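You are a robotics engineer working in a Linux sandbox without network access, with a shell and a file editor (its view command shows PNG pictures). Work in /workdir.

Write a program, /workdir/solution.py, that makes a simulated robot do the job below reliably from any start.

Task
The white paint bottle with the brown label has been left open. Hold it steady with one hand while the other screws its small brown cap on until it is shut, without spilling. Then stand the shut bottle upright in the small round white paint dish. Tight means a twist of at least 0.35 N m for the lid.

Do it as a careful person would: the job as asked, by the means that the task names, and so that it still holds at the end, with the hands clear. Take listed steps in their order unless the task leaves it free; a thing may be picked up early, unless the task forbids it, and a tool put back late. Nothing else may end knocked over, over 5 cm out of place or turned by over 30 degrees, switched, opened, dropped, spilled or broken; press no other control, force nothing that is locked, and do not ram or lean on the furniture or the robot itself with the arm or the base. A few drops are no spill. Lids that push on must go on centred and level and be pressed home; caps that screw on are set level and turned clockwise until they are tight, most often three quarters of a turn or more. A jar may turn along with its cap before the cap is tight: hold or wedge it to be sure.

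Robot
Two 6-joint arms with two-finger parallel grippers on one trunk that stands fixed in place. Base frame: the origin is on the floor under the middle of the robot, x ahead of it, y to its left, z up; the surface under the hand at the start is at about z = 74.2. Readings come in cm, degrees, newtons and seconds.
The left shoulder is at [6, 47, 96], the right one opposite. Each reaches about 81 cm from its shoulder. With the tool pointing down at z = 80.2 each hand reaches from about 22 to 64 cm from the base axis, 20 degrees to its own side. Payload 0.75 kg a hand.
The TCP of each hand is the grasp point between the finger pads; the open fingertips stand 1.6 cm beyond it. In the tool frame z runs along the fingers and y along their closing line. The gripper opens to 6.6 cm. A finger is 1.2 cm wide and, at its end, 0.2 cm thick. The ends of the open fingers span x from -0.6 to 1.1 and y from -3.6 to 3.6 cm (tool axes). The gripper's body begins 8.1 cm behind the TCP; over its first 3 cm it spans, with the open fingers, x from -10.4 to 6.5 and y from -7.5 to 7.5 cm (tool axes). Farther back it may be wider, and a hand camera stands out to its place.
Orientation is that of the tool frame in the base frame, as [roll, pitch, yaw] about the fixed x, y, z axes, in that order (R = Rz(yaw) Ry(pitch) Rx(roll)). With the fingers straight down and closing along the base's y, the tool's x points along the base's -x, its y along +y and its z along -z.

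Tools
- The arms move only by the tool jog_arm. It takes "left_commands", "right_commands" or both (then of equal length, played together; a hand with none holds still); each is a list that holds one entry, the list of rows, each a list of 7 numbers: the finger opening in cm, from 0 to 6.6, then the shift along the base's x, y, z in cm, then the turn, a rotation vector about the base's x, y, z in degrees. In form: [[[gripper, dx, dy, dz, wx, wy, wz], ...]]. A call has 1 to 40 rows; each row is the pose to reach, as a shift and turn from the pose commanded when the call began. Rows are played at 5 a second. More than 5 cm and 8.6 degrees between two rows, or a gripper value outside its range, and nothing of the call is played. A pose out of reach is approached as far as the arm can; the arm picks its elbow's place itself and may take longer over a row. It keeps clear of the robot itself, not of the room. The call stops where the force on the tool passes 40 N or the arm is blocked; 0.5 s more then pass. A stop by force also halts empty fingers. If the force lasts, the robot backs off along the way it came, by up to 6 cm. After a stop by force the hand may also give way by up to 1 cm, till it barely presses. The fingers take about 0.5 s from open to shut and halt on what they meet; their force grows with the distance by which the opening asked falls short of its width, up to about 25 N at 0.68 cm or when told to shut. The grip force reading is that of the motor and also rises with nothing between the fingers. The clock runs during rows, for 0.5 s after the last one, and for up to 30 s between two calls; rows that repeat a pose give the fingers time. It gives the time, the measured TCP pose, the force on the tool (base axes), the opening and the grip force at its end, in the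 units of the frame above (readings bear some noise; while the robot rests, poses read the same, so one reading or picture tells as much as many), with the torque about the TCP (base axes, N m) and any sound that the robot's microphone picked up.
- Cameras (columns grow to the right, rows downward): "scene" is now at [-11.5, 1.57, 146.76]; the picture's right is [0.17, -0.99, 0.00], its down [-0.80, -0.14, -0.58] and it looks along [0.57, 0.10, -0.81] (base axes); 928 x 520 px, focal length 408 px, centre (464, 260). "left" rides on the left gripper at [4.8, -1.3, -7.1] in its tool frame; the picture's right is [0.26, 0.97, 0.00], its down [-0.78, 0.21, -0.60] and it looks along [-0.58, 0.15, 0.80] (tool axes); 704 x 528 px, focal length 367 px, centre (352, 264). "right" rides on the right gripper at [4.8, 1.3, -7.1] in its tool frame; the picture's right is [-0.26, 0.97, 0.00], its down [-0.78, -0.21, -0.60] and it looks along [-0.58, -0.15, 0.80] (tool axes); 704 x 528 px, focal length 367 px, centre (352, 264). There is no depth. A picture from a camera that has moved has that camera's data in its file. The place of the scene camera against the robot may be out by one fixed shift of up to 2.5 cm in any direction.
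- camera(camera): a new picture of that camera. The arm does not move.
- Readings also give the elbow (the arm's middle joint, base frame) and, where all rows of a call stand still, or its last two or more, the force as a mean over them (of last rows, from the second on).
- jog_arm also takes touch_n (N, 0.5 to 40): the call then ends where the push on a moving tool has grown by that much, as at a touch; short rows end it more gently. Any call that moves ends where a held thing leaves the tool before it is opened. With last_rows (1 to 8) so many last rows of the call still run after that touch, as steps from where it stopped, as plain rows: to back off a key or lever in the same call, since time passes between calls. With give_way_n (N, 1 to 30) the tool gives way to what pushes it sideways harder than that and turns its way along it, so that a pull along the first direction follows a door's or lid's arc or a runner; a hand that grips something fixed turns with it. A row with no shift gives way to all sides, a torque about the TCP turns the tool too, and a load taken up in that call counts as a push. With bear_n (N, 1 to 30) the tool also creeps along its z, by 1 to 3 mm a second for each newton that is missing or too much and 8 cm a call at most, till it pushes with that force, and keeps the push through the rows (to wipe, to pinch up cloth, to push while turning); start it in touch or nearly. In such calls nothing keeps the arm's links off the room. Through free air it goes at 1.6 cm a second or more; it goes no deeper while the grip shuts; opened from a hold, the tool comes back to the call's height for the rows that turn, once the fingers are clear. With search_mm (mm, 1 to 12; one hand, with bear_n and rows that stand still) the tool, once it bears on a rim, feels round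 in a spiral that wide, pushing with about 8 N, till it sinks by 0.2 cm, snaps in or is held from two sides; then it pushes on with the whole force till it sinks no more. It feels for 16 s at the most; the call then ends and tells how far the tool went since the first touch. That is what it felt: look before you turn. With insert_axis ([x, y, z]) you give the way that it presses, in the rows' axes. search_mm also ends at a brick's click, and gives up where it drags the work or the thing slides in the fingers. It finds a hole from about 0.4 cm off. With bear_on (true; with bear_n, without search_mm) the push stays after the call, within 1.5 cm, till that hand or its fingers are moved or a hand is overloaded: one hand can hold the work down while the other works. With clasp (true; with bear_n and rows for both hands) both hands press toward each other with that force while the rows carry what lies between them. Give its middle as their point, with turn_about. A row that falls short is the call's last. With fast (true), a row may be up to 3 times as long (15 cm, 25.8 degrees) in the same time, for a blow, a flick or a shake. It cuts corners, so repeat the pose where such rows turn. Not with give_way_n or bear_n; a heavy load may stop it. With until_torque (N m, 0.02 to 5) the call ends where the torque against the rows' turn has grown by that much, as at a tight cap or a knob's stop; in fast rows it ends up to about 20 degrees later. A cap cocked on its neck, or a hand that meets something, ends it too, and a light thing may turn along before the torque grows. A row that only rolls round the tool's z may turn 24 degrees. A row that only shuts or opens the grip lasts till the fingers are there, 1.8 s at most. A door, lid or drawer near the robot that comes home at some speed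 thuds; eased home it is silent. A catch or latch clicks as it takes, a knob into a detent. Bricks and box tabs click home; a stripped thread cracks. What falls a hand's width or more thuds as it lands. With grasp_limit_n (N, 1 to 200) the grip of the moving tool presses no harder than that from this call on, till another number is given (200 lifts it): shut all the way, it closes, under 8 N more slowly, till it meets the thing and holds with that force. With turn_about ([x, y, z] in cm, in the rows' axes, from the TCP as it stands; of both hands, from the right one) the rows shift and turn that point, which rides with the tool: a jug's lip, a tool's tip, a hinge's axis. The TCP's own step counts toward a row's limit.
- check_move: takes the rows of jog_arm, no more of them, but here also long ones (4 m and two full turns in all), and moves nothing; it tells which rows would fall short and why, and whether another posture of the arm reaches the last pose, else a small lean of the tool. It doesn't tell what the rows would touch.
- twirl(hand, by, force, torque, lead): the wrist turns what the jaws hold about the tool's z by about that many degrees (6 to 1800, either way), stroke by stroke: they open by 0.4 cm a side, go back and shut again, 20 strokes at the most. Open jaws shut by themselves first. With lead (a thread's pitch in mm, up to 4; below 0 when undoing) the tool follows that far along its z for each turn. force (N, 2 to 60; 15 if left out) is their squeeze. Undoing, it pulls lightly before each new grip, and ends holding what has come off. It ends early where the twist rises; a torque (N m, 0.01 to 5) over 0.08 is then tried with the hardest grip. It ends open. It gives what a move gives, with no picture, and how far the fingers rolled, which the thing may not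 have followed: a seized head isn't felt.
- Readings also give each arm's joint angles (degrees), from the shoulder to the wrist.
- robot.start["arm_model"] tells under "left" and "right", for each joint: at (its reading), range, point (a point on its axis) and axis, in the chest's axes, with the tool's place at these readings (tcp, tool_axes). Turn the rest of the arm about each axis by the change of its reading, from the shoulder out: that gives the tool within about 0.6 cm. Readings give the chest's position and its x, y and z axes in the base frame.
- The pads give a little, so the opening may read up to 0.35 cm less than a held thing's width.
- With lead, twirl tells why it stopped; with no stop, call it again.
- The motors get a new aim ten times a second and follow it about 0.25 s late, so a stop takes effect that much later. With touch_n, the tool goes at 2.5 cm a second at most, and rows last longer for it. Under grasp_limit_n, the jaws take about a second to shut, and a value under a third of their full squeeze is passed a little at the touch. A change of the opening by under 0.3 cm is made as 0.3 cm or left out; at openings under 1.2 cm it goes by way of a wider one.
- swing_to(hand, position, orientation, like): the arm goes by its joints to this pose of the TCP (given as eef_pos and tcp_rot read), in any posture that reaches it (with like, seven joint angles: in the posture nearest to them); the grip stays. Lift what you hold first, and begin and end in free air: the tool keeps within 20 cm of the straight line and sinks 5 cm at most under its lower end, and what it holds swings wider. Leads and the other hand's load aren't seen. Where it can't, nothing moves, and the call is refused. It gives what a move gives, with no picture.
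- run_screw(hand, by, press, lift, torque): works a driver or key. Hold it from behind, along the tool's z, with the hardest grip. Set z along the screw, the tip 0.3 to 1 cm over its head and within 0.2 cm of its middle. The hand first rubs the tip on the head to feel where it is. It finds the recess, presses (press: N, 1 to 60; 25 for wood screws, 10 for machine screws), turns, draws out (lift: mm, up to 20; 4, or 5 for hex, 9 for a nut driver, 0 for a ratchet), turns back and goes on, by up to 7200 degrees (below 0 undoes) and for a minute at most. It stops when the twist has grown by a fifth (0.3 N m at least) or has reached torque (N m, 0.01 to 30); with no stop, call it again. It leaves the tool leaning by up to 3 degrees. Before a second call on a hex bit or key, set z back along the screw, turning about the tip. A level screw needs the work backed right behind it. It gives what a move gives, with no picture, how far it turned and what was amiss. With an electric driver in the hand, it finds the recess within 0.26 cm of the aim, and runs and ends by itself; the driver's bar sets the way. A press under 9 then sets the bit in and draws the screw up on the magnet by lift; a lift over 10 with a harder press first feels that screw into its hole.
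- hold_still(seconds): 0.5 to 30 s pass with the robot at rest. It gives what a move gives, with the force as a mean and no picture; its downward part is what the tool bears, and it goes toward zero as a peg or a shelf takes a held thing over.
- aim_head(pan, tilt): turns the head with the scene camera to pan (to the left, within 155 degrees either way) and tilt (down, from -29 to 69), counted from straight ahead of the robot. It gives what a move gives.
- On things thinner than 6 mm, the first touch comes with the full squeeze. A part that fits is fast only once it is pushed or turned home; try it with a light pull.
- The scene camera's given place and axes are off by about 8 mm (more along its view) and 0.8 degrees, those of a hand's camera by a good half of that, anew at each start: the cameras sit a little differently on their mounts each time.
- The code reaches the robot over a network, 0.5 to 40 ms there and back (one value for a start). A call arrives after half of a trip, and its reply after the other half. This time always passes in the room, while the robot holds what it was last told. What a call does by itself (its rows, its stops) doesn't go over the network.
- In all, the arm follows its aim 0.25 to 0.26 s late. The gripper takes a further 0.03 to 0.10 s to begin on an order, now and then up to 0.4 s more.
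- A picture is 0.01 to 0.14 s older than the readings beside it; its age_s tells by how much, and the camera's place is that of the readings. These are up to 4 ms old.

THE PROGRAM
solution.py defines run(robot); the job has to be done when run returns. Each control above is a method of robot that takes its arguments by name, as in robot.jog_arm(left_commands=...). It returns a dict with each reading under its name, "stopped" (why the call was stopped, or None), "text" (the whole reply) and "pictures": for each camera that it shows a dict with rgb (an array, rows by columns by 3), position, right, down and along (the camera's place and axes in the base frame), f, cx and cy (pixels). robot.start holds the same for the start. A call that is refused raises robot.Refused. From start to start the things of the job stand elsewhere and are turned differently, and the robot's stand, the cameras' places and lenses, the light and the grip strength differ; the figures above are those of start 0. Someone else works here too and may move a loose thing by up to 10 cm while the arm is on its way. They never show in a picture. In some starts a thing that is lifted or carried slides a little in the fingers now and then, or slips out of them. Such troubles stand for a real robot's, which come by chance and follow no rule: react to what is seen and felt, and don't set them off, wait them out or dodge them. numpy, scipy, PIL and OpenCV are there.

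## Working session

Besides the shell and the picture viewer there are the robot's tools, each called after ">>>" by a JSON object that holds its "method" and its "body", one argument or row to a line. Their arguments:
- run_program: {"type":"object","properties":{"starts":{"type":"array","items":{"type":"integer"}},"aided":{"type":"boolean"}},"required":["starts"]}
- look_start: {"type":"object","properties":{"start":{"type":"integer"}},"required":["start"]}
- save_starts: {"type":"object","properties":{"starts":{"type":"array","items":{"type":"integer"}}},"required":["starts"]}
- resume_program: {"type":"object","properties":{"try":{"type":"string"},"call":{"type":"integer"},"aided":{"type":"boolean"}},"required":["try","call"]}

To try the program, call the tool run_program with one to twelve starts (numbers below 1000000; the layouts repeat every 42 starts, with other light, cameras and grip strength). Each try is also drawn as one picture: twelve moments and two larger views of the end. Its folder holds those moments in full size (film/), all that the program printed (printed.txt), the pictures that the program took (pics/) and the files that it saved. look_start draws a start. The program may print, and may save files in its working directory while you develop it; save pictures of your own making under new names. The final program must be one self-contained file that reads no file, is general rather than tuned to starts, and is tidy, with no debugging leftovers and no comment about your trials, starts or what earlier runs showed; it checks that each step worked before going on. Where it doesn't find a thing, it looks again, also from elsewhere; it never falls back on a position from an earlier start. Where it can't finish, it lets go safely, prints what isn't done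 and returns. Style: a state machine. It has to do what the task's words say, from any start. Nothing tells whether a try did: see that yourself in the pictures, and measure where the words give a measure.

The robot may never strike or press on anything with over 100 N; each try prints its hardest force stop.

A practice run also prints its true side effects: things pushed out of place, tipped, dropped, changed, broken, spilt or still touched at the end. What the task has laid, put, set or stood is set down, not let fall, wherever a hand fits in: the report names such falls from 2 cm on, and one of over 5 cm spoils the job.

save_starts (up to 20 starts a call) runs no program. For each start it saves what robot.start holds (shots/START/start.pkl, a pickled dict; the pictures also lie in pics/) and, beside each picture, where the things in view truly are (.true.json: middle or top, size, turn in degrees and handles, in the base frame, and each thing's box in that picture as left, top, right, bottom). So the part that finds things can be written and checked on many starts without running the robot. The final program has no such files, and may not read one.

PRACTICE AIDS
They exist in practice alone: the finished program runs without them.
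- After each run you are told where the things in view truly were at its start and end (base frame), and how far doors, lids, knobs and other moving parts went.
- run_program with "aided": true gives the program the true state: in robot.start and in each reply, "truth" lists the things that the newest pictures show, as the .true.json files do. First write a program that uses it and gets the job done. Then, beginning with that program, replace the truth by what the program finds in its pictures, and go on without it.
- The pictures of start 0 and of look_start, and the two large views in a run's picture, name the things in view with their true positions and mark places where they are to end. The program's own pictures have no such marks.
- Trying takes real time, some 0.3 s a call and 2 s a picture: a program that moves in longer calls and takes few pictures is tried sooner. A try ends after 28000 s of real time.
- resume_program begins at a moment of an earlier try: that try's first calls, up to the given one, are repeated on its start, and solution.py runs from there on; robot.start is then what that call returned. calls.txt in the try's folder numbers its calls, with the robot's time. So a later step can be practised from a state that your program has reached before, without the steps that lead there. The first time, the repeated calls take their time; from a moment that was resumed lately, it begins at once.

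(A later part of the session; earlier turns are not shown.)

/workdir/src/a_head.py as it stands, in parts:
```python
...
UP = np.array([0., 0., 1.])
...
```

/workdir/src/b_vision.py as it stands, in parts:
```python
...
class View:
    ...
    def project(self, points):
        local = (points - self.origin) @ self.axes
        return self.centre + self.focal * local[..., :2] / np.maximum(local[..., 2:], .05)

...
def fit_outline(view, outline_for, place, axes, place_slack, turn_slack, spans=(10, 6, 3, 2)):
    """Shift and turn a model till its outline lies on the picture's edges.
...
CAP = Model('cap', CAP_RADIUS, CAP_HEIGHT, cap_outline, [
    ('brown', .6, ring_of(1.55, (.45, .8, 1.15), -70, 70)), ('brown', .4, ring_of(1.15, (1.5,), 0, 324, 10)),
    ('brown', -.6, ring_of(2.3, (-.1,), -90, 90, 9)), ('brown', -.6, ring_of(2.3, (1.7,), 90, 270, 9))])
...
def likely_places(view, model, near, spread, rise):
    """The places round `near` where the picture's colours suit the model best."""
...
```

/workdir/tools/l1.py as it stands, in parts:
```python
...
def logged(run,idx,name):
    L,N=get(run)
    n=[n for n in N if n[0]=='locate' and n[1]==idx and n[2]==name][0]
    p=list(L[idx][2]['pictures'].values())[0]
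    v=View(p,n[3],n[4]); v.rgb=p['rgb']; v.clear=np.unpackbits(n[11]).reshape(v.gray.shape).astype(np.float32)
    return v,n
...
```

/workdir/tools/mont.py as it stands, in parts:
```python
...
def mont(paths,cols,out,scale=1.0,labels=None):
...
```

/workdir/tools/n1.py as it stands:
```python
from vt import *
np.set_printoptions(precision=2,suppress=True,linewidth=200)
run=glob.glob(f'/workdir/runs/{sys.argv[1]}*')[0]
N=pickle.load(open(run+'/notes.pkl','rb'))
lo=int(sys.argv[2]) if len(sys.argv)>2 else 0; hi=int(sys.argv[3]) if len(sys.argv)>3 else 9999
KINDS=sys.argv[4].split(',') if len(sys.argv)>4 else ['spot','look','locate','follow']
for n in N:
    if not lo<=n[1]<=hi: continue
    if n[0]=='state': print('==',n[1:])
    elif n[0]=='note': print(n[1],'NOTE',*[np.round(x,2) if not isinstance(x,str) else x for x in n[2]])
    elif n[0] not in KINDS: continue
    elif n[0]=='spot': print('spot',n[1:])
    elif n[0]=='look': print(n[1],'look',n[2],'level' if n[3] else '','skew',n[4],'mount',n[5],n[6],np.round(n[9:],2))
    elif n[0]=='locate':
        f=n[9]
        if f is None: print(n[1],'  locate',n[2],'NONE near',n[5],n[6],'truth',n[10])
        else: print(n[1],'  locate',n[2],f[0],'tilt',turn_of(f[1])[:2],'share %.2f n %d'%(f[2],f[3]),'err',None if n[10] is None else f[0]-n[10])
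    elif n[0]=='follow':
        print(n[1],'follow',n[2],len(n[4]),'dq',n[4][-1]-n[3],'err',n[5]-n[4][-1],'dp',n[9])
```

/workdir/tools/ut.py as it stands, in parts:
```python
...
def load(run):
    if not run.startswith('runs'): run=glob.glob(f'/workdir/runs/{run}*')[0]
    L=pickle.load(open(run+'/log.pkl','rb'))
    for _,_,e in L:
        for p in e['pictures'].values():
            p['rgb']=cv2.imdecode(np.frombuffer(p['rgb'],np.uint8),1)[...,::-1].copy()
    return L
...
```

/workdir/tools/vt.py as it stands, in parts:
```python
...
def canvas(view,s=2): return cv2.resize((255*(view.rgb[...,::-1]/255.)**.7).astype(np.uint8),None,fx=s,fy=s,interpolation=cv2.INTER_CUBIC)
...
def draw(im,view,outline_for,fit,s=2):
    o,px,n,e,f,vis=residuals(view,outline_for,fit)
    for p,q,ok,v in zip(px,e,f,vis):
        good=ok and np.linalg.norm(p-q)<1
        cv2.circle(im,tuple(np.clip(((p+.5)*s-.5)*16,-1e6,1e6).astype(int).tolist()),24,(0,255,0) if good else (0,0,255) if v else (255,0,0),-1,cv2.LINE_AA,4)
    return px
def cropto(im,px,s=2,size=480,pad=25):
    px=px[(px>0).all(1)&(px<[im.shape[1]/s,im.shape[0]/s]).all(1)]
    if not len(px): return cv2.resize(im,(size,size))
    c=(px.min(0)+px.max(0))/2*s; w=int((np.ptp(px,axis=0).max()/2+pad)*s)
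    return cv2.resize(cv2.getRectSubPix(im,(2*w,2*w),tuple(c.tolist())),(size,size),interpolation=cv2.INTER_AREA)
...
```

```bash
cd /workdir/tools && python3 l1.py 021_start13:37:cap 021_start13:48:dish 021_start8:34:cap 021_start8:54:cap 021_start8:231:dish 021_start8:242:dish | cut -c1-250
```

```text
021_start13:37:cap None near [53.92  8.93 74.25] cands [array([54.52,  9.23, 74.25]), array([55.72,  8.63, 73.85]), array([53.77,  9.83, 75.05])]
   direct [55.26  8.73 74.14] 0.325 26
021_start13:48:dish None near [ 34.57 -10.67  74.2 ] cands [array([ 38.57, -19.17,  73.8 ]), array([ 34.57, -11.67,  73.8 ]), array([ 37.57, -17.17,  75.  ])]
   direct [ 34.94 -11.8   73.09] 0.3888888888888889 35
021_start8:34:cap None near [57.38  5.53 73.91] cands [array([61.78,  9.93, 73.11]), array([60.58, 10.33, 73.91]), array([59.78, 10.73, 74.71])]
   direct [57.38  5.53 73.91] 0.0 0
021_start8:54:cap None near [61.64 10.68 73.83] cands [array([63.44,  9.93, 73.43]), array([62.54, 10.23, 74.23]), array([61.64, 10.98, 74.63])]
   direct [62.11 10.62 74.19] 0.125 10
021_start8:231:dish None near [ 43.27 -19.37  74.2 ] cands [array([ 41.27, -21.37,  74.2 ]), array([ 41.77, -22.37,  73.4 ]), array([ 40.77, -20.37,  75.  ])]
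   direct [ 41.75 -20.93  74.37] 0.16666666666666666 15
021_start8:242:dish None near [ 43.29 -19.24  74.2 ] cands [array([ 41.29, -18.74,  75.  ]), array([ 41.79, -19.74,  74.2 ]), array([ 42.29, -20.74,  73.4 ])]
   direct [ 40.8  -18.32  75.61] 0.37777777777777777 34
```

View /workdir/view/a.png

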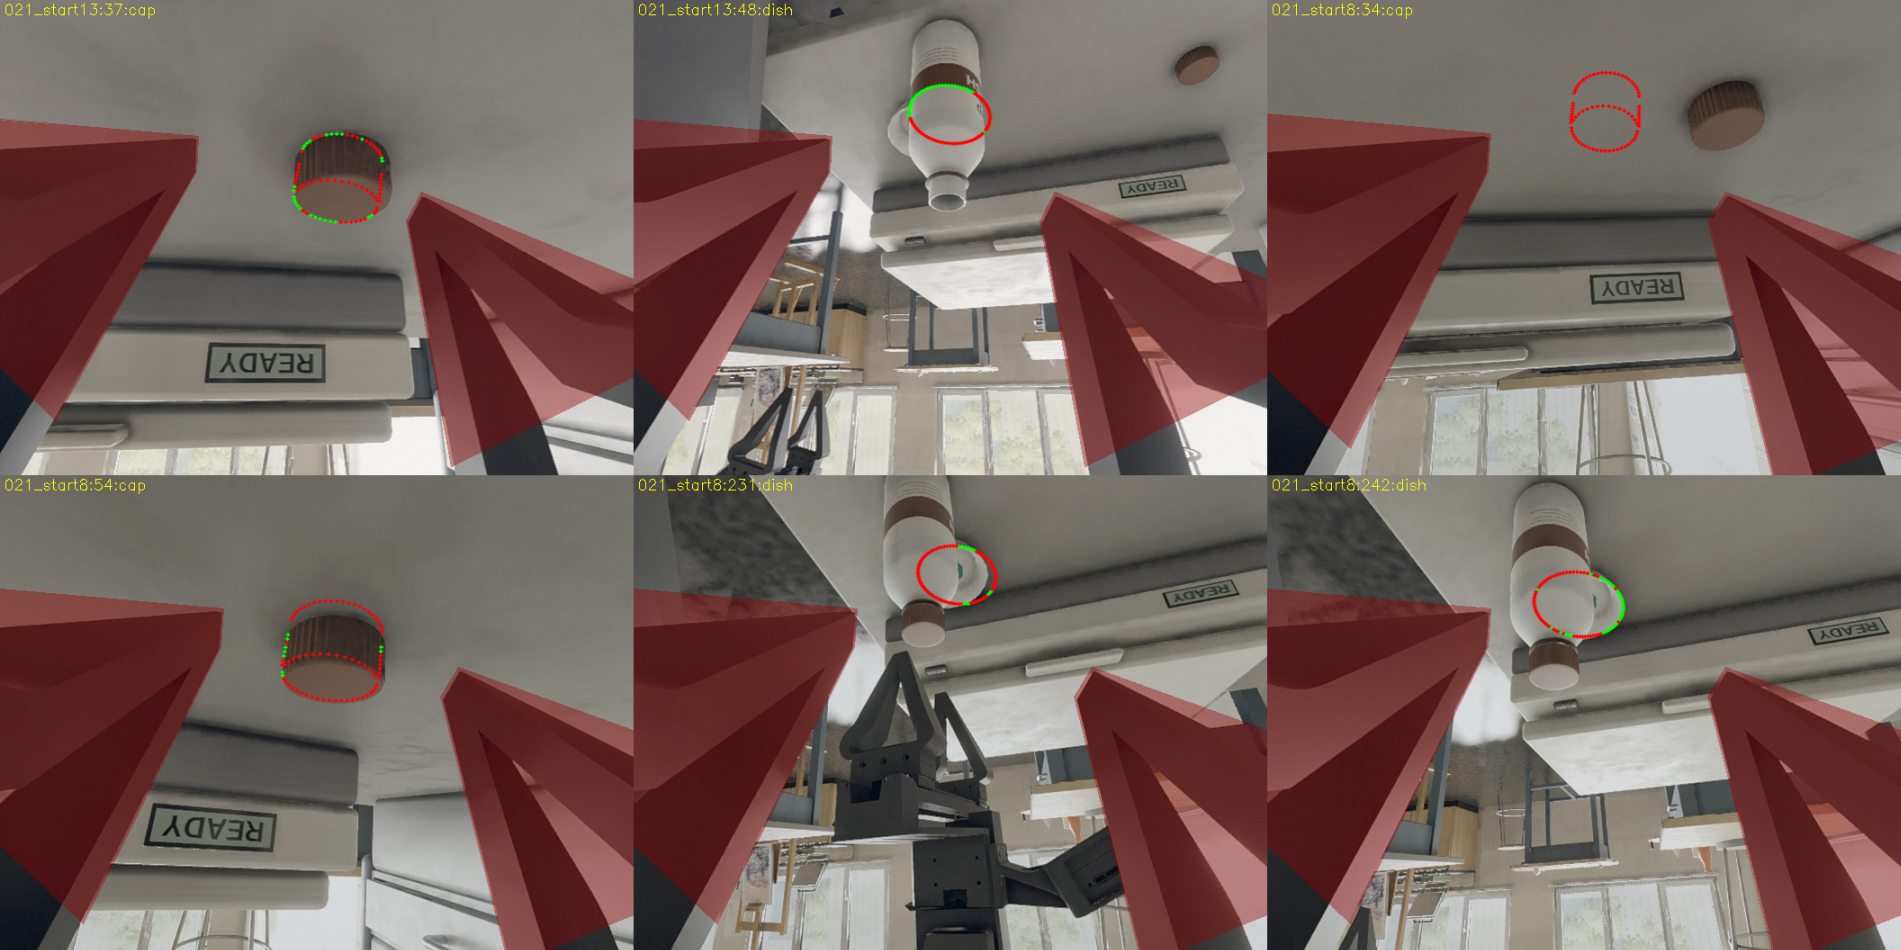

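```bash
cd /workdir && sed -n '168,176p' runs/021_start13/calls.txt | cut -c1-260; ls runs/021_start13/film; cd tools; cat > /tmp/x.py <<'EOF'
import sys; sys.path.insert(0,'/workdir/tools')
from vt import *
np.set_printoptions(precision=2,suppress=True,linewidth=200)
L=load('021_start13')
for i in range(170,174):
    print(i,np.array(L[i][1]['right_commands'][0])[[0,1,-3,-1]]); print(L[i][2]['text'][:200].replace('\n',' | ')); print([l for l in L[i][2]['text'].split('\n') if 'sound' in l or 'heard' in l])
pickle.dump([L[i][1] for i in range(170,174)],open('/tmp/calls.pkl','wb'))
import json
calls=[L[i][1] for i in range(170,174)]
open('/workdir/solution.py','w').write('''
CALLS=%s
def run(robot):
    def show(tag):
        r=robot.camera(camera='left')
        print(tag,[(t['name'][:5],t['centre'],t.get('tilt')) for t in r['truth'] if t['name'] in('lid','sepia wash bottle','paint dish')])
    show('start')
    for k,c in enumerate(CALLS):
        r=robot.jog_arm(**c); print(r['right_eef_pos'],r['right_force']); show(k)
'''%json.dumps(calls))
EOF
python3 /tmp/x.py
```

```text
168 299.9 s jog_arm
169 299.9 s camera
170 304.2 s jog_arm
171 305.9 s jog_arm
172 309.0 s jog_arm
173 312.4 s jog_arm
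174 312.4 s camera
175 316.0 s jog_arm
176 316.8 s swing_to
00_0s.png
01_21s.png
02_43s.png
03_78s.png
04_96s.png
05_116s.png
06_132s.png
07_168s.png
08_205s.png
09_256s.png
10_304s.png
11_353s.png
170 [[ 0.   -0.06 -0.18 -0.18 -0.22  0.01  0.47]
 [ 0.   -0.06 -0.17 -1.3  -1.15  0.8   0.45]
 [ 0.    0.04 -0.21 -4.6  -0.77  0.8  -0.79]
 [ 0.    0.12  0.04 -3.35  0.38 -0.26 -0.37]]
clock: 304.2 | left_eef_pos: [26.73, 8.55, 104.02] | left_tcp_rot: [176.0, 32.8, 111.8] | left_force: [0.6, -2.1, -0.3] | left_torque: [0.04, -0.04, -0.01] | left_finger_gap: 6.6 | left_grip_force: 0.3 | left_joint
[]
171 [[6.6 0.  0.  0.  0.  0.  0. ]
 [6.6 0.  0.  0.  0.  0.  0. ]
 [6.6 0.  0.  0.  0.  0.  0. ]
 [6.6 0.  0.  0.  0.  0.  0. ]]
clock: 305.9 | left_eef_pos: [26.73, 8.55, 104.03] | left_tcp_rot: [176.0, 32.8, 111.8] | left_force: [-0.4, -0.5, 0.1] | left_mean force: [0.31, -0.99, -0.43] | left_torque: [0.03, -0.01, -0.01] | left_finger_ga
[]
172 [[ 6.6   0.12  0.1   1.66  1.22 -1.28 -0.2 ]
 [ 6.6   0.12  0.05  2.13  1.16 -1.35 -0.13]
 [ 6.6  -0.26 -0.18  8.01  1.14 -1.37  0.6 ]
 [ 6.6  -0.19 -0.25  6.74  0.01 -0.33  0.67]]
clock: 309.0 | left_eef_pos: [26.73, 8.55, 104.03] | left_tcp_rot: [176.0, 32.8, 111.9] | left_force: [1.0, -0.7, 1.0] | left_torque: [0.03, -0.04, -0.02] | left_finger_gap: 6.6 | left_grip_force: 0.1 | left_joint 
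[]
173 [[  6.6   -0.21  -0.6    1.05   1.22  -0.78  -1.28]
 [  6.6   -0.64  -1.76   1.41   1.94  -1.18  -2.37]
 [  6.6   -7.   -20.08   6.89  10.32 -10.53 -21.54]
 [  6.6   -6.7  -19.74   6.67  10.03 -10.13 -21.2 ]]
clock: 312.4 | left_eef_pos: [26.74, 8.56, 104.04] | left_tcp_rot: [176.0, 32.8, 111.9] | left_force: [-0.3, -0.4, -0.3] | left_torque: [0.03, -0.02, -0.01] | left_finger_gap: 6.6 | left_grip_force: 0.0 | left_join
[]
```

>>> {"method": "resume_program", "body": {
  "try": "021_start13",
  "call": 169,
  "aided": true
}}

```text
start 13: the program ran to its end; ended at 312 s after 9 calls; force stops 0; side effects: wash bottle tipped; wash bottle was dropped, not set down; picture: runs/022_start13/film.png
truly, at the start (base frame, cm): sepia wash bottle middle [45.4, 10.6, 82.6], turned 121.0 degrees; paint dish middle [35.2, -11.3, 75.4], turned -166.0 degrees; flatbed scanner scan button middle [40.4, -26.3, 83.5], slid to -0.0 (shut 0.0, open 0.2); lid middle [54.4, 9.2, 75.0], turned -45.0 degrees; scanner lid middle [67.8, -28.2, 85.0], turned to -0.0 degrees (shut 0.0, open 80.0)
truly, at the end (base frame, cm): sepia wash bottle middle [27.9, -7.4, 78.1], turned 57.0 degrees; paint dish middle [35.9, -11.9, 75.4], turned -166.0 degrees; flatbed scanner scan button middle [40.4, -26.3, 83.5], slid to -0.0 (shut 0.0, open 0.2); lid middle [21.2, -3.8, 75.6], turned 97.0 degrees
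truly, parts that move: flatbed scanner scan button slides from 0 (shut) to 2 (open) mm: -0 at the start, -0 to -0 on the way, -0 at the end; scanner lid turns from 0 (shut) to 80 (open) degrees: -0 at the start, -0 to -0 on the way, -0 at the end
start [('sepia', [34.9, -11.0, 86.2], 0), ('paint', [35.2, -11.3, 75.4], 0), ('lid', [34.9, -11.0, 94.2], 0)]
[34.48, -11.01, 92.34] [-1.5, -1.9, -2.3]
0 [('sepia', [34.8, -11.1, 83.0], 0), ('paint', [35.2, -11.3, 75.4], 0), ('lid', [34.8, -11.1, 91.0], 0)]
[34.57, -10.99, 92.36] [-0.2, -1.3, -1.2]
1 [('sepia', [36.3, -12.1, 83.0], 1), ('paint', [35.6, -11.7, 75.4], 0), ('lid', [36.2, -12.1, 91.0], 1)]
[34.51, -10.88, 99.35] [0.2, 1.4, -0.6]
2 [('sepia', [27.9, -7.4, 78.1], 109), ('paint', [35.9, -11.9, 75.4], 0), ('lid', [21.2, -3.8, 75.6], 109)]
[27.69, -30.75, 106.73] [1.5, 2.9, 3.3]
3 [('sepia', [27.9, -7.4, 78.1], 109), ('paint', [35.9, -11.9, 75.4], 0), ('lid', [21.2, -3.8, 75.6], 109)]
```

```bash
cd /workdir && cat > solution.py <<'EOF'
def run(robot):
    def show(tag):
        r=robot.camera(camera='right')
        print(tag,[(t['name'][:5],t['centre'],t.get('tilt')) for t in r['truth'] if t['name'] in('lid','sepia wash bottle','paint dish')])
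    show('start')
    for g in (2.9,3.3,3.7,4.2):
        r=robot.jog_arm(right_commands=[[[g,0,0,0,0,0,0]]*5]); print(r['right_eef_pos'],r['right_force'],r['right_finger_gap'],r['right_grip_force']); show(g)
    robot.camera(camera='left')
EOF
```

```text
(no output)
```

>>> {"method": "resume_program", "body": {
  "try": "021_start13",
  "call": 170,
  "aided": true
}}

```text
start 13: the program ran to its end; ended at 311 s after 10 calls; force stops 0; side effects: none; picture: runs/023_start13/film.png
truly, at the start (base frame, cm): sepia wash bottle middle [45.4, 10.6, 82.6], turned 121.0 degrees; paint dish middle [35.2, -11.3, 75.4], turned -166.0 degrees; flatbed scanner scan button middle [40.4, -26.3, 83.5], slid to -0.0 (shut 0.0, open 0.2); lid middle [54.4, 9.2, 75.0], turned -45.0 degrees; scanner lid middle [67.8, -28.2, 85.0], turned to -0.0 degrees (shut 0.0, open 80.0)
truly, at the end (base frame, cm): sepia wash bottle middle [34.9, -11.0, 83.0], turned 81.0 degrees; paint dish middle [35.2, -11.3, 75.4], turned -166.0 degrees; lid middle [34.9, -11.0, 91.0], turned 1.0 degrees; flatbed scanner scan button middle [40.4, -26.3, 83.5], slid to -0.0 (shut 0.0, open 0.2); scanner lid middle [67.8, -28.2, 85.0], turned to -0.0 degrees (shut 0.0, open 80.0)
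truly, parts that move: flatbed scanner scan button slides from 0 (shut) to 2 (open) mm: -0 at the start, -0 to -0 on the way, -0 at the end; scanner lid turns from 0 (shut) to 80 (open) degrees: -0 at the start, -0 to -0 on the way, -0 at the end
start [('sepia', [34.8, -11.1, 83.0], 0), ('paint', [35.2, -11.3, 75.4], 0), ('lid', [34.8, -11.1, 91.0], 0)]
[34.5, -10.93, 92.34] [2.1, 3.0, -0.2] 3.2 17.5
2.9 [('sepia', [34.9, -11.0, 83.0], 0), ('paint', [35.2, -11.3, 75.4], 0), ('lid', [34.8, -11.0, 91.0], 0)]
[34.51, -10.91, 92.35] [-4.0, -4.6, -5.1] 3.29 0.0
3.3 [('sepia', [34.9, -11.0, 83.0], 0), ('paint', [35.2, -11.3, 75.4], 0), ('lid', [34.9, -11.0, 91.0], 0)]
[34.56, -10.88, 92.36] [-0.9, -0.9, -1.4] 3.7 0.0
3.7 [('sepia', [34.9, -11.0, 83.0], 0), ('paint', [35.2, -11.3, 75.4], 0), ('lid', [34.9, -11.0, 91.0], 0)]
[34.55, -10.87, 92.37] [2.3, 4.0, -0.2] 4.21 0.1
4.2 [('sepia', [34.9, -11.0, 83.0], 0), ('paint', [35.2, -11.3, 75.4], 0), ('lid', [34.9, -11.0, 91.0], 0)]
```

```bash
cd /workdir && cat > solution.py <<'EOF'
def run(robot):
    def show(tag):
        r=robot.camera(camera='right')
        print(tag,[(t['name'][:5],t['centre'],t.get('tilt')) for t in r['truth'] if t['name'] in('lid','sepia wash bottle','paint dish')])
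    show('start')
    for g in (6.6,):
        r=robot.jog_arm(right_commands=[[[g,0,0,0,0,0,0]]*5]); print(r['right_eef_pos'],r['right_force'],r['right_finger_gap'],r['right_grip_force']); show(g)
    robot.camera(camera='left')
EOF
```

```text
(no output)
```

>>> {"method": "resume_program", "body": {
  "try": "021_start13",
  "call": 170,
  "aided": true
}}

```text
start 13: the program ran to its end; ended at 306 s after 4 calls; force stops 0; side effects: wash bottle/cap is still touched; picture: runs/024_start13/film.png
truly, at the start (base frame, cm): sepia wash bottle middle [45.4, 10.6, 82.6], turned 121.0 degrees; paint dish middle [35.2, -11.3, 75.4], turned -166.0 degrees; flatbed scanner scan button middle [40.4, -26.3, 83.5], slid to -0.0 (shut 0.0, open 0.2); lid middle [54.4, 9.2, 75.0], turned -45.0 degrees; scanner lid middle [67.8, -28.2, 85.0], turned to -0.0 degrees (shut 0.0, open 80.0)
truly, at the end (base frame, cm): sepia wash bottle middle [36.2, -12.0, 83.0], turned 81.0 degrees; paint dish middle [35.5, -11.6, 75.4], turned -166.0 degrees; lid middle [36.2, -12.0, 91.0], turned 0.0 degrees; flatbed scanner scan button middle [40.4, -26.3, 83.5], slid to -0.0 (shut 0.0, open 0.2); scanner lid middle [67.8, -28.2, 85.0], turned to -0.0 degrees (shut 0.0, open 80.0)
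truly, parts that move: flatbed scanner scan button slides from 0 (shut) to 2 (open) mm: -0 at the start, -0 to -0 on the way, -0 at the end; scanner lid turns from 0 (shut) to 80 (open) degrees: -0 at the start, -0 to -0 on the way, -0 at the end
start [('sepia', [34.8, -11.1, 83.0], 0), ('paint', [35.2, -11.3, 75.4], 0), ('lid', [34.8, -11.1, 91.0], 0)]
[34.5, -10.92, 92.36] [-2.9, -4.4, -3.9] 6.58 0.0
6.6 [('sepia', [36.2, -12.0, 83.0], 0), ('paint', [35.5, -11.6, 75.4], 0), ('lid', [36.2, -12.0, 91.0], 0)]
```

```bash
cd /workdir && ls runs/024_start13/pics && python3 - <<'EOF'
import cv2,glob,numpy as np
fs=sorted(glob.glob('runs/024_start13/pics/*.png'))[-3:]
cv2.imwrite('view/a.png',cv2.resize(np.hstack([cv2.imread(f) for f in fs]),None,fx=.8,fy=.8,interpolation=cv2.INTER_AREA))
EOF
```

```text
203_right.json
203_right.png
205_right.json
205_right.png
206_left.json
206_left.png
```

View /workdir/view/a.png

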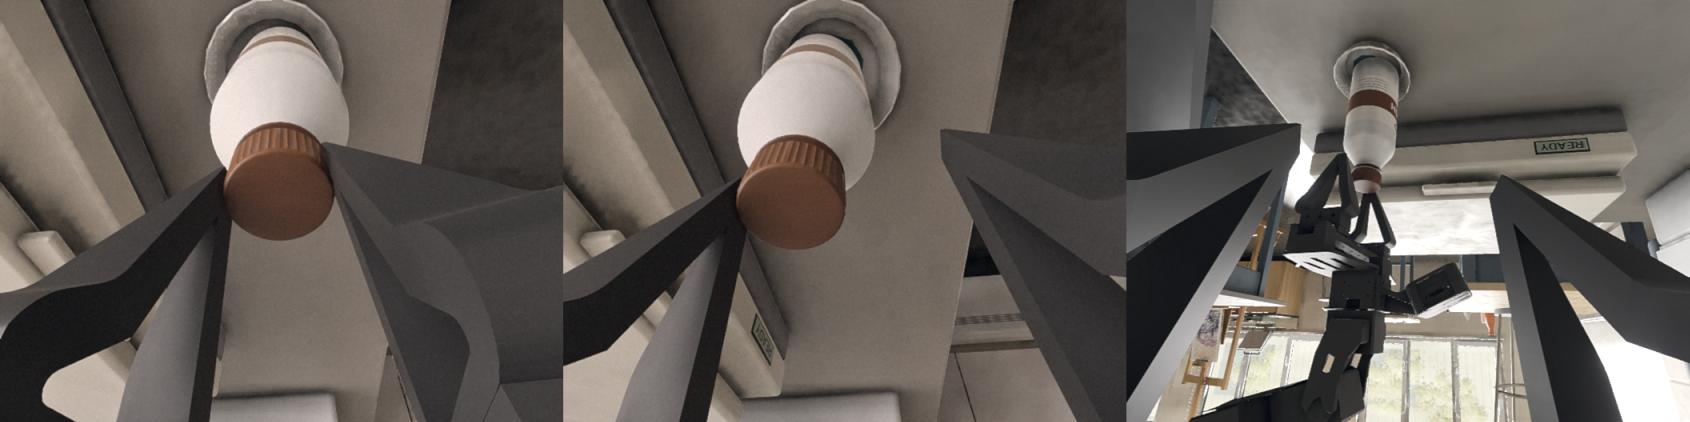

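```bash
cd /workdir/tools && python3 n1.py 021_start12 44 100 follow | cut -c1-175; cat > /tmp/x.py <<'EOF'
import sys; sys.path.insert(0,'/workdir/tools')
from l1 import *
for run in sorted(glob.glob('/workdir/runs/02[01]*')):
    N=pickle.load(open(run+'/notes.pkl','rb'))
    off=[n for n in N if n[0]=='note' and n[2][0]=='offset']
    if not off: continue
    f=[n for n in N if n[0]=='follow' and n[2]=='left' and n[1]<off[-1][1]][-1]
    st=[n[1] for n in N if n[0]=='state' and n[2] in('set_cap','hold_bottle')]
    print(run[-11:],len(off),f[5].round(0),'band',(f[7]-f[6]).round(2))
EOF
python3 /tmp/x.py
```

```text
46 NOTE offset [-1.    1.59 19.22] [-1.03  1.63 19.22] tilt [0.12 0.05] 32 46
47 follow left 8 dq [-0.    6.39 -9.02  0.14  2.49 -0.23] err [-0.09  0.09  0.2   0.28 -0.4  -0.46] dp [ 0.05 -0.03 -0.17]
48 follow left 1 dq [ 0.02 -0.18  0.    0.    0.21  0.  ] err [ 0.01  0.14  0.01 -0.13  0.1   0.1 ] dp [ 0.01  0.05 -0.19]
49 follow left 1 dq [ 0.03 -0.15  0.    0.   -0.11  0.  ] err [ 0.06  0.12 -0.07 -0.11 -0.19  0.09] dp [ 0.   -0.09 -0.06]
50 follow left 1 dq [-0.04 -0.09  0.    0.    0.26  0.  ] err [0.03 0.06 0.09 0.04 0.06 0.01] dp [-0.07  0.01 -0.15]
51 follow left 1 dq [-0.04 -0.11  0.    0.   -0.15  0.  ] err [ 0.06  0.1  -0.11 -0.02  0.14 -0.02] dp [-0.06 -0.03 -0.06]
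52 follow left 1 dq [-0.05 -0.05  0.    0.   -0.03  0.  ] err [-0.08  0.01  0.78  0.29 -0.49 -0.19] dp [-0.05  0.08 -0.48]
53 follow left 2 dq [ 0.   -0.38  0.    0.   -0.24  0.  ] err [-0.01 -0.12  0.21 -0.11 -0.44 -0.  ] dp [ 0.08 -0.04  0.08]
54 follow left 1 dq [0.04 0.03 0.   0.   0.25 0.  ] err [ 0.02 -0.   -0.61 -0.06  0.63  0.12] dp [-0.   -0.    0.32]
55 follow left 1 dq [-0.    0.28  0.    0.   -0.05  0.  ] err [-0.02 -0.12 -0.28 -0.01  0.49 -0.01] dp [-0.01  0.06  0.25]
57 NOTE offset [ 0.04 -0.06 17.95] [-0.   -0.01 17.95] tilt [0.45 0.57] 36 49
58 follow left 3 dq [-0.01  0.62  0.    0.   -0.18  0.  ] err [ 0.02 -0.32  0.12  0.12 -0.31 -0.08] dp [-0.01 -0.09  0.34]
59 follow left 1 dq [-0.05  0.26  0.    0.    0.2   0.  ] err [ 0.04  0.36 -0.5   0.    0.39 -0.11] dp [-0.02 -0.04 -0.14]
60 follow left 1 dq [ 0.06 -1.59  3.17 -0.35 -2.92  0.2 ] err [-0.06  0.53 -0.29  0.04  0.28 -0.09] dp [ 0.04  0.04 -0.46]
61 follow left 2 dq [ 0.05 -0.39  0.    0.   -0.    0.  ] err [ 0.03  0.17 -0.21  0.08  0.03  0.1 ] dp [-0.02 -0.07 -0.06]
62 follow left 1 dq [-0.05 -0.08  0.    0.    0.17  0.  ] err [-0.15  0.09 -0.    0.22 -0.5  -0.29] dp [ 0.17 -0.06 -0.01]
63 follow left 2 dq [ 0.09 -0.09  0.    0.    0.5   0.  ] err [ 0.03 -0.32  0.52 -0.03 -0.59  0.17] dp [-0.01 -0.04  0.11]
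64 follow left 1 dq [-0.03  0.08  0.    0.    0.09  0.  ] err [-0.04  0.02  0.36  0.01 -0.32 -0.21] dp [ 0.02  0.04 -0.22]
65 follow left 1 dq [ 0.04 -0.18  0.    0.   -0.03  0.  ] err [-0.05  0.13  0.13  0.   -0.22  0.  ] dp [ 0.05  0.01 -0.2 ]
66 follow left 1 dq [ 0.04 -0.19  0.    0.    0.1   0.  ] err [-0.03 -0.3   0.4  -0.11 -0.21  0.  ] dp [0.03 0.08 0.11]
68 NOTE offset [ 0.09  0.05 17.4 ] [ 0.07  0.08 17.4 ] tilt [-0.32 -0.32] 33 47
69 follow left 1 dq [ 0.09  0.21  0.    0.   -0.2   0.  ] err [-0.03 -0.23  0.27 -0.06  0.17  0.03] dp [-0.03  0.13  0.05]
70 follow left 2 dq [ 0.04  0.11  0.    0.   -0.43  0.  ] err [-0.03  0.21  0.05  0.16  0.17 -0.31] dp [-0.05  0.06 -0.32]
71 follow left 1 dq [-0.01 -0.24  0.    0.   -0.22  0.  ] err [-0.16 -0.22  0.32  0.3  -0.07 -0.3 ] dp [0.04 0.12 0.05]
72 follow left 1 dq [ 0.08  0.08  0.    0.   -0.24  0.  ] err [-0.07 -0.11 -0.42 -0.02  0.73 -0.02] dp [0.03 0.11 0.29]
73 follow left 2 dq [ 0.08  0.3   0.    0.   -0.31  0.  ] err [-0.08 -0.02 -0.31 -0.07  0.41  0.01] dp [0.08 0.08 0.16]
74 follow left 1 dq [ 0.1   0.16  0.    0.   -0.1   0.  ] err [-0.11 -0.18  0.22  0.2  -0.38 -0.48] dp [ 0.08 -0.    0.12]
75 follow left 1 dq [0.06 0.08 0.   0.   0.17 0.  ] err [ 0.03 -0.2   1.12 -0.09 -0.68 -0.11] dp [-0.1   0.13 -0.44]
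76 follow left 2 dq [-0.   -0.31  0.    0.   -0.44  0.  ] err [ 0.02 -0.53  0.52 -0.13 -0.31  0.11] dp [-0.02  0.06  0.3 ]
77 follow left 1 dq [ 0.12  1.54 -2.76 -0.46  2.52  1.58] err [ 0.13  0.02 -0.1   0.01 -0.17 -0.07] dp [-0.09 -0.15  0.08]
79 NOTE offset [-0.09 -0.16 17.33] [-0.07 -0.2  17.33] tilt [-0.75 -0.77] 34 49
80 follow left 2 dq [-0.14  0.07  0.    0.    0.3   0.  ] err [ 0.06  0.37 -0.48 -0.15  0.79  0.28] dp [-0.08  0.07 -0.24]
81 follow left 2 dq [-0.02 -0.15  0.    0.   -0.33  0.  ] err [ 0.04  0.13 -0.04  0.12 -0.1   0.11] dp [-0.04 -0.07 -0.1 ]
82 follow left 1 dq [-0.07 -0.11  0.    0.    0.14  0.  ] err [ 0.04  0.09 -0.29  0.08  0.18 -0.09] dp [-0.04 -0.07  0.06]
83 follow left 1 dq [-0.06  0.04  0.    0.    0.09  0.  ] err [-0.04 -0.03  0.07  0.23  0.18 -0.21] dp [-0.06  0.05 -0.04]
84 follow left 1 dq [-0.02 -0.    0.    0.   -0.25  0.  ] err [-0.07  0.01 -0.74 -0.11  0.29 -0.09] dp [ 0.17 -0.06  0.46]
85 follow left 2 dq [0.1  0.33 0.   0.   0.41 0.  ] err [-0.06  0.07  0.16 -0.11 -0.36  0.09] dp [ 0.12  0.02 -0.12]
86 follow left 1 dq [ 0.09 -0.14  0.    0.    0.21  0.  ] err [-0.09  0.02  0.63  0.23 -0.7  -0.39] dp [ 0.04  0.02 -0.34]
87 follow left 2 dq [ 0.04 -0.31  0.    0.    0.09  0.  ] err [ 0.11 -0.05  0.12 -0.21  0.05  0.19] dp [-0.08  0.01 -0.03]
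88 follow left 1 dq [-0.05 -0.    0.    0.   -0.17  0.  ] err [ 0.05 -0.05  0.34  0.02  0.22  0.02] dp [-0.15  0.11 -0.23]
90 NOTE offset [-0.16  0.11 16.94] [-0.16  0.11 16.94] tilt [-0.06 -0.35] 37 47
91 follow left 3 dq [-0.07 -0.13  0.    0.   -0.61  0.  ] err [-0.    0.09  0.35  0.09 -0.57 -0.12] dp [ 0.01 -0.06 -0.25]
92 follow left 1 dq [-0.02 -0.25  0.    0.    0.23  0.  ] err [ 0.05 -0.13  0.12  0.01 -0.11  0.01] dp [-0.05 -0.03  0.08]
93 follow left 1 dq [-0.02  1.4  -2.9  -0.12  2.75  0.68] err [ 0.02 -0.36  0.12  0.03  0.2   0.02] dp [-0.07  0.05  0.3 ]
94 follow left 2 dq [-0.02  0.31  0.    0.   -0.31  0.  ] err [ 0.02  0.15 -0.26 -0.    0.32  0.03] dp [-0.03  0.   -0.04]
96 NOTE offset [-0.01 -0.01 17.18] [-0.02 -0.01 17.18] tilt [0.12 0.16] 37 46
97 follow left 3 dq [0.   0.71 0.   0.   0.   0.  ] err [ 0.03  0.04 -1.01  0.01  0.7   0.07] dp [ 0.02 -0.11  0.53]
98 follow left 2 dq [0.   0.46 0.   0.   0.   0.  ] err [ 0.01 -0.07 -0.55 -0.12  0.06 -0.01] dp [ 0.11 -0.12  0.45]
100 NOTE offset [ 0.08 -0.17 16.8 ] [ 0.09 -0.19 16.8 ] tilt [0.58 0.36] 37 46
/020_start0 5 [58. 36. 67.  1. 46.  3.] band [0.19 2.05 0.73 0.23 0.39 0.22]
020_start16 5 [55. 49. 45.  0. 51. -0.] band [0.27 2.2  0.98 0.32 0.6  0.32]
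020_start19 5 [58. 35. 69.  0. 49.  2.] band [0.2  2.07 0.78 0.35 0.3  0.38]
020_start29 6 [63. 50. 45. -1. 48. -0.] band [0.27 2.61 1.17 0.27 0.32 0.47]
/020_start7 6 [56. 51. 42. -1. 56. -1.] band [0.23 2.34 0.63 0.35 0.17 0.2 ]
021_start11 5 [60. 29. 79.  2. 41.  3.] band [0.28 2.26 0.9  0.38 0.2  0.4 ]
021_start12 25 [56. 49. 43. -0. 57. -2.] band [0.17 2.68 1.02 0.15 0.24 0.24]
021_start13 5 [62. 23. 90.  1. 34.  3.] band [0.22 1.9  0.44 0.35 0.69 0.22]
/021_start4 31 [55. 57. 33. -0. 49. -4.] band [0.24 2.62 0.15 0.38 0.3  0.25]
/021_start5 5 [61. 45. 52.  0. 55. -2.] band [0.23 2.2  0.44 0.3  0.34 0.18]
/021_start6 9 [57. 46. 49. -1. 52. -0.] band [0.19 2.45 0.94 0.31 0.41 0.26]
/021_start8 17 [60. 40. 61.  2. 48.  8.] band [0.26 2.44 0.48 0.28 0.23 0.22]
/021_start9 6 [58. 50. 43.  1. 57.  4.] band [0.28 2.42 0.18 0.15 0.37 0.46]
```

```bash
cd /workdir/tools && cat > /tmp/x.py <<'EOF'
import sys; sys.path.insert(0,'/workdir/tools')
from l1 import *
ims=[]
for run,idx,c in (('021_start13',37,(380,195)),('021_start8',34,(510,127)),('021_start8',54,(370,205)),('021_start13',35,None)):
    v,n=logged(run,idx,'cap')
    if c is None: c=v.project(n[9][0]+.8*UP).astype(int)
    x,y=c
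    col=v.rgb[y-70:y+70:10,x].astype(int); print(run,idx,'truth',n[10],'cam',v.origin,'med',np.median(np.log((v.rgb[...,0]+6.)/(v.rgb[...,1]+6.)))); print(' ',col.tolist()); print(' ',v.brown[y-70:y+70:10,x])
    a=v.rgb[y-80:y+80,x-80:x+80,::-1]; b=cv2.cvtColor((v.brown[y-80:y+80,x-80:x+80]*255).astype(np.uint8),cv2.COLOR_GRAY2BGR)
    ims.append(cv2.resize(np.vstack([a,b]),None,fx=2.4,fy=2.4))
cv2.imwrite('/workdir/view/a.png',np.hstack(ims))
EOF
python3 /tmp/x.py
```

```text
021_start13 37 truth [54.4  9.2 74.2] cam [46.05 15.64 82.07] med 0.02871010588243136
  [[72, 69, 62], [66, 63, 58], [49, 45, 42], [28, 20, 18], [28, 20, 18], [31, 23, 21], [30, 20, 18], [60, 43, 35], [74, 54, 43], [71, 51, 42], [74, 54, 45], [74, 56, 44], [72, 59, 51], [86, 83, 76]]
  [0.   0.   0.   0.98 0.97 0.94 1.   1.   1.   1.   1.   0.99 0.41 0.  ]
021_start8 34 truth [61.5  9.2 74.2] cam [46.84 13.71 86.74] med 0.029270382300113237
  [[81, 78, 69], [80, 77, 70], [74, 71, 64], [50, 47, 42], [25, 17, 15], [29, 20, 15], [29, 20, 15], [69, 51, 39], [69, 51, 39], [69, 51, 39], [68, 51, 41], [82, 77, 71], [84, 81, 74], [87, 84, 77]]
  [0.   0.   0.   0.   1.   1.   1.   1.   1.   1.   0.97 0.   0.   0.  ]
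021_start8 54 truth [61.5  9.2 74.2] cam [52.81 14.81 81.24] med 0.02020270731751947
  [[64, 61, 54], [55, 52, 47], [28, 24, 23], [23, 18, 15], [28, 20, 18], [31, 21, 19], [31, 22, 17], [44, 31, 23], [72, 54, 42], [71, 53, 41], [72, 54, 42], [74, 56, 46], [84, 81, 74], [83, 80, 73]]
  [0.   0.   0.25 0.6  1.   1.   1.   1.   1.   1.   0.99 0.96 0.   0.  ]
021_start13 35 truth [54.4  9.2 74.2] cam [41.95 16.04 87.21] med 0.032002731086173734
  [[112, 105, 97], [105, 101, 92], [93, 88, 82], [24, 20, 19], [36, 26, 24], [40, 29, 25], [78, 56, 45], [92, 66, 53], [90, 67, 53], [88, 64, 52], [87, 63, 51], [98, 93, 87], [107, 103, 94], [105, 100, 94]]
  [0.   0.   0.   0.1  0.99 1.   1.   1.   1.   1.   1.   0.   0.   0.  ]
```

View /workdir/view/a.png

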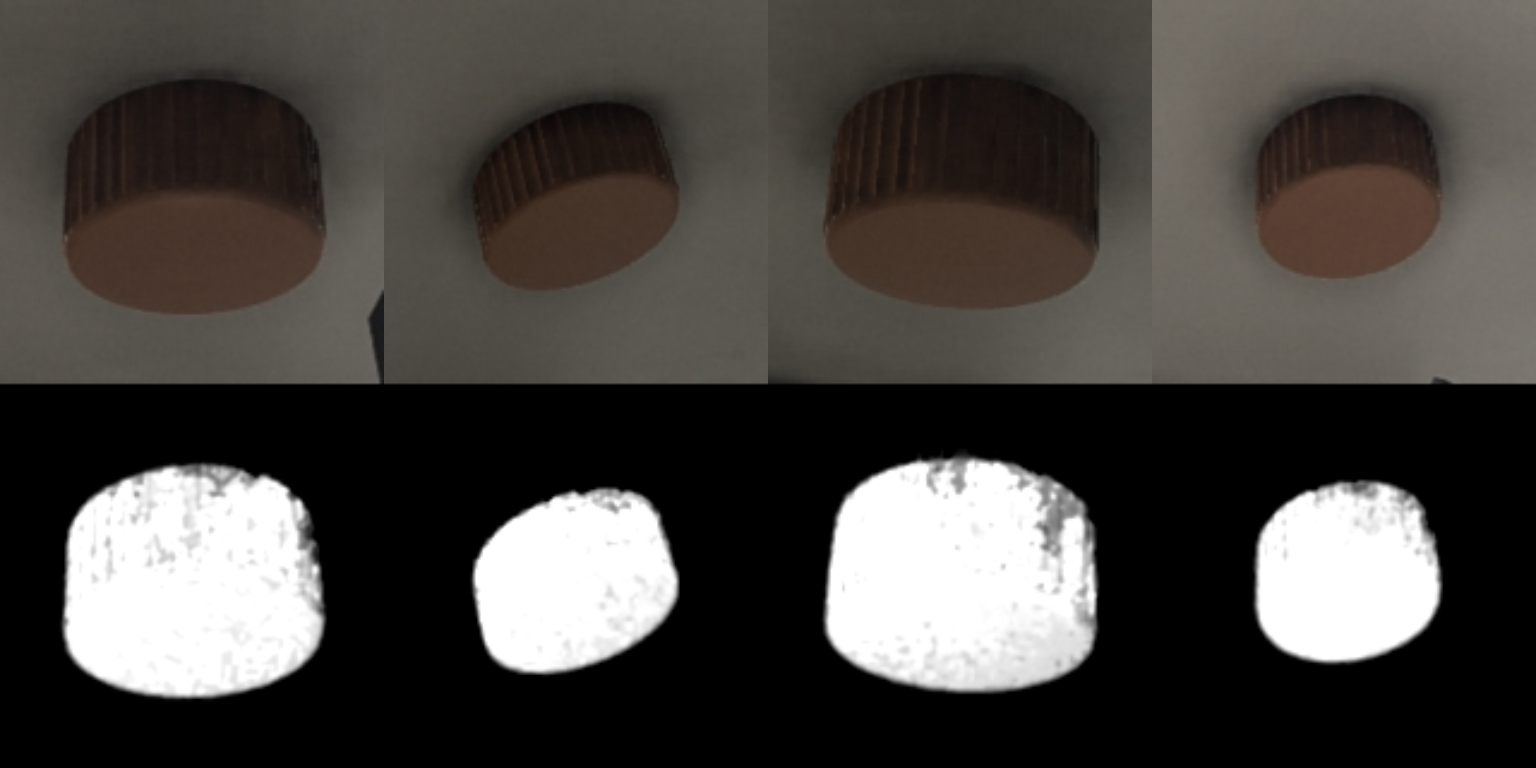

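```bash
cd /workdir/tools && cat > /tmp/x.py <<'EOF'
import sys; sys.path.insert(0,'/workdir/tools')
from l1 import *
ims=[]
for run,idx in (('021_start13',37),('021_start8',34),('021_start8',54)):
    v,n=logged(run,idx,'cap')
    for pl in likely_places(v,CAP,n[5],n[6],.8)+[n[5]]:
        d=np.linalg.norm(pl+.8*UP-v.origin)
        out=[]
        for sp in (np.maximum(np.array([.6,.3,0,0])*v.focal/d,(3,3,3,2)),np.maximum(np.array([.6,.6,.3,.15,0])*v.focal/d,(3,3,3,3,2))):
            f=fit_outline(v,CAP.outline,pl,np.eye(3),1,.01,sp); out+=[f.place,round(f.share,2)]
        print(run,idx,pl,*out)
    f=fit_outline(v,CAP.outline,f.place if idx!=34 else np.array([60.58,10.33,73.91]),np.eye(3),3,.01,(20,20,10,5,3,2)); print('  wide',f.place,f.share)
    im=canvas(v,2); px=draw(im,v,CAP.outline,f,2); ims.append(cropto(im,px,2,420))
mont(ims,3,'/workdir/view/a.png',1)
EOF
python3 /tmp/x.py; python3 n1.py 021_start8 28 56 look,locate | cut -c1-140
```

```text
021_start13 37 [54.52  9.23 74.25] [54.35  9.59 74.74] 0.32 [54.36  9.58 74.73] 0.3
021_start13 37 [55.72  8.63 73.85] [54.38  9.56 74.71] 0.32 [54.37  9.58 74.72] 0.3
021_start13 37 [53.77  9.83 75.05] [54.35  9.59 74.74] 0.31 [54.33  9.6  74.76] 0.31
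021_start13 37 [53.92  8.93 74.25] [54.37  9.56 74.7 ] 0.3 [54.36  9.58 74.73] 0.31
  wide [54.29  9.65 74.81] 0.2875
021_start8 34 [61.78  9.93 73.11] [61.32 10.22 73.38] 0.44 [61.31 10.22 73.39] 0.44
021_start8 34 [60.58 10.33 73.91] [61.27 10.24 73.43] 0.4 [61.27 10.24 73.43] 0.4
021_start8 34 [59.78 10.73 74.71] [61.25 10.25 73.46] 0.42 [61.25 10.25 73.46] 0.44
021_start8 34 [57.38  5.53 73.91] [57.38  5.53 73.91] 0.0 [57.38  5.53 73.91] 0.0
  wide [61.3  10.23 73.4 ] 0.45
021_start8 54 [63.44  9.93 73.43] [62.02 10.74 74.41] 0.38 [62.   10.76 74.44] 0.38
021_start8 54 [62.54 10.23 74.23] [62.07 10.7  74.38] 0.35 [61.98 10.77 74.46] 0.34
021_start8 54 [61.64 10.98 74.63] [61.98 10.77 74.46] 0.34 [61.98 10.77 74.46] 0.34
021_start8 54 [61.64 10.68 73.83] [62.02 10.74 74.42] 0.36 [62.03 10.73 74.41] 0.35
  wide [61.98 10.77 74.46] 0.3375
== (28, 'fetch_cap', 63.2)
32 look left level skew [7.73 2.15 0.51] mount [-0.22 -0.49  0.15] [ 0.12 -0.    0.22] [0.94]
32   locate cap [57.38  5.53 73.91] tilt [-0.  0.] share 0.70 n 56 err [-4.12 -3.67 -0.29]
34 look left level skew [4.15 1.8  1.32] mount [-0.22 -0.49  0.15] [ 0.12 -0.    0.22] [0.94]
34   locate cap NONE near [57.38  5.53 73.91] 12 truth [61.5  9.2 74.2]
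== (34, 'let_go', 79.7)
== (38, 'survey', 91.9)
42   locate dish [ 40.69 -15.19  78.18] tilt [-0. -0.] share 0.77 n 69 err [-3.61  2.21  3.93]
45 look left level skew [ 3.78 -1.22  2.87] mount [-0.22 -0.49  0.15] [ 0.12 -0.    0.22] [0.94]
45   locate dish [ 40.03 -16.82  76.98] tilt [-0.  0.] share 0.42 n 38 err [-4.27  0.58  2.73]
47   locate dish [ 40.64 -15.2   78.17] tilt [-0. -0.] share 0.82 n 74 err [-3.66  2.2   3.92]
47   locate bottle [30.97 -8.03 76.17] tilt [-0. -0.] share 0.72 n 46 err [-5.53  1.27  1.97]
47   locate cap NONE near [32.29 -8.34 90.  ] 2 truth [61.5  9.2 74.2]
47   locate cap [58.87 10.41 73.7 ] tilt [-0.  0.] share 0.80 n 64 err [-2.63  1.21 -0.5 ]
== (47, 'bring_bottle', 104.9)
== (47, 'work_spot', 104.9)
== (47, 'fetch_cap', 104.9)
50 look left level skew [3.66 1.22 2.59] mount [-0.22 -0.49  0.15] [ 0.12 -0.    0.22] [0.94]
50   locate cap [58.99  6.82 73.43] tilt [-0.  0.] share 0.74 n 59 err [-2.51 -2.38 -0.77]
52 look left level skew [0.88 2.8  3.14] mount [-0.22 -0.49  0.15] [ 0.12 -0.    0.22] [0.94]
52   locate cap [61.64 10.68 73.83] tilt [0. 0.] share 0.53 n 42 err [ 0.14  1.48 -0.37]
54 look left  skew [0.88 2.8  3.14] mount [-0.22 -0.49  0.15] [ 0.12 -0.    0.22] [0.94]
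54   locate cap NONE near [61.64 10.68 73.83] 3 truth [61.5  9.2 74.2]
== (54, 'let_go', 117.8)
```

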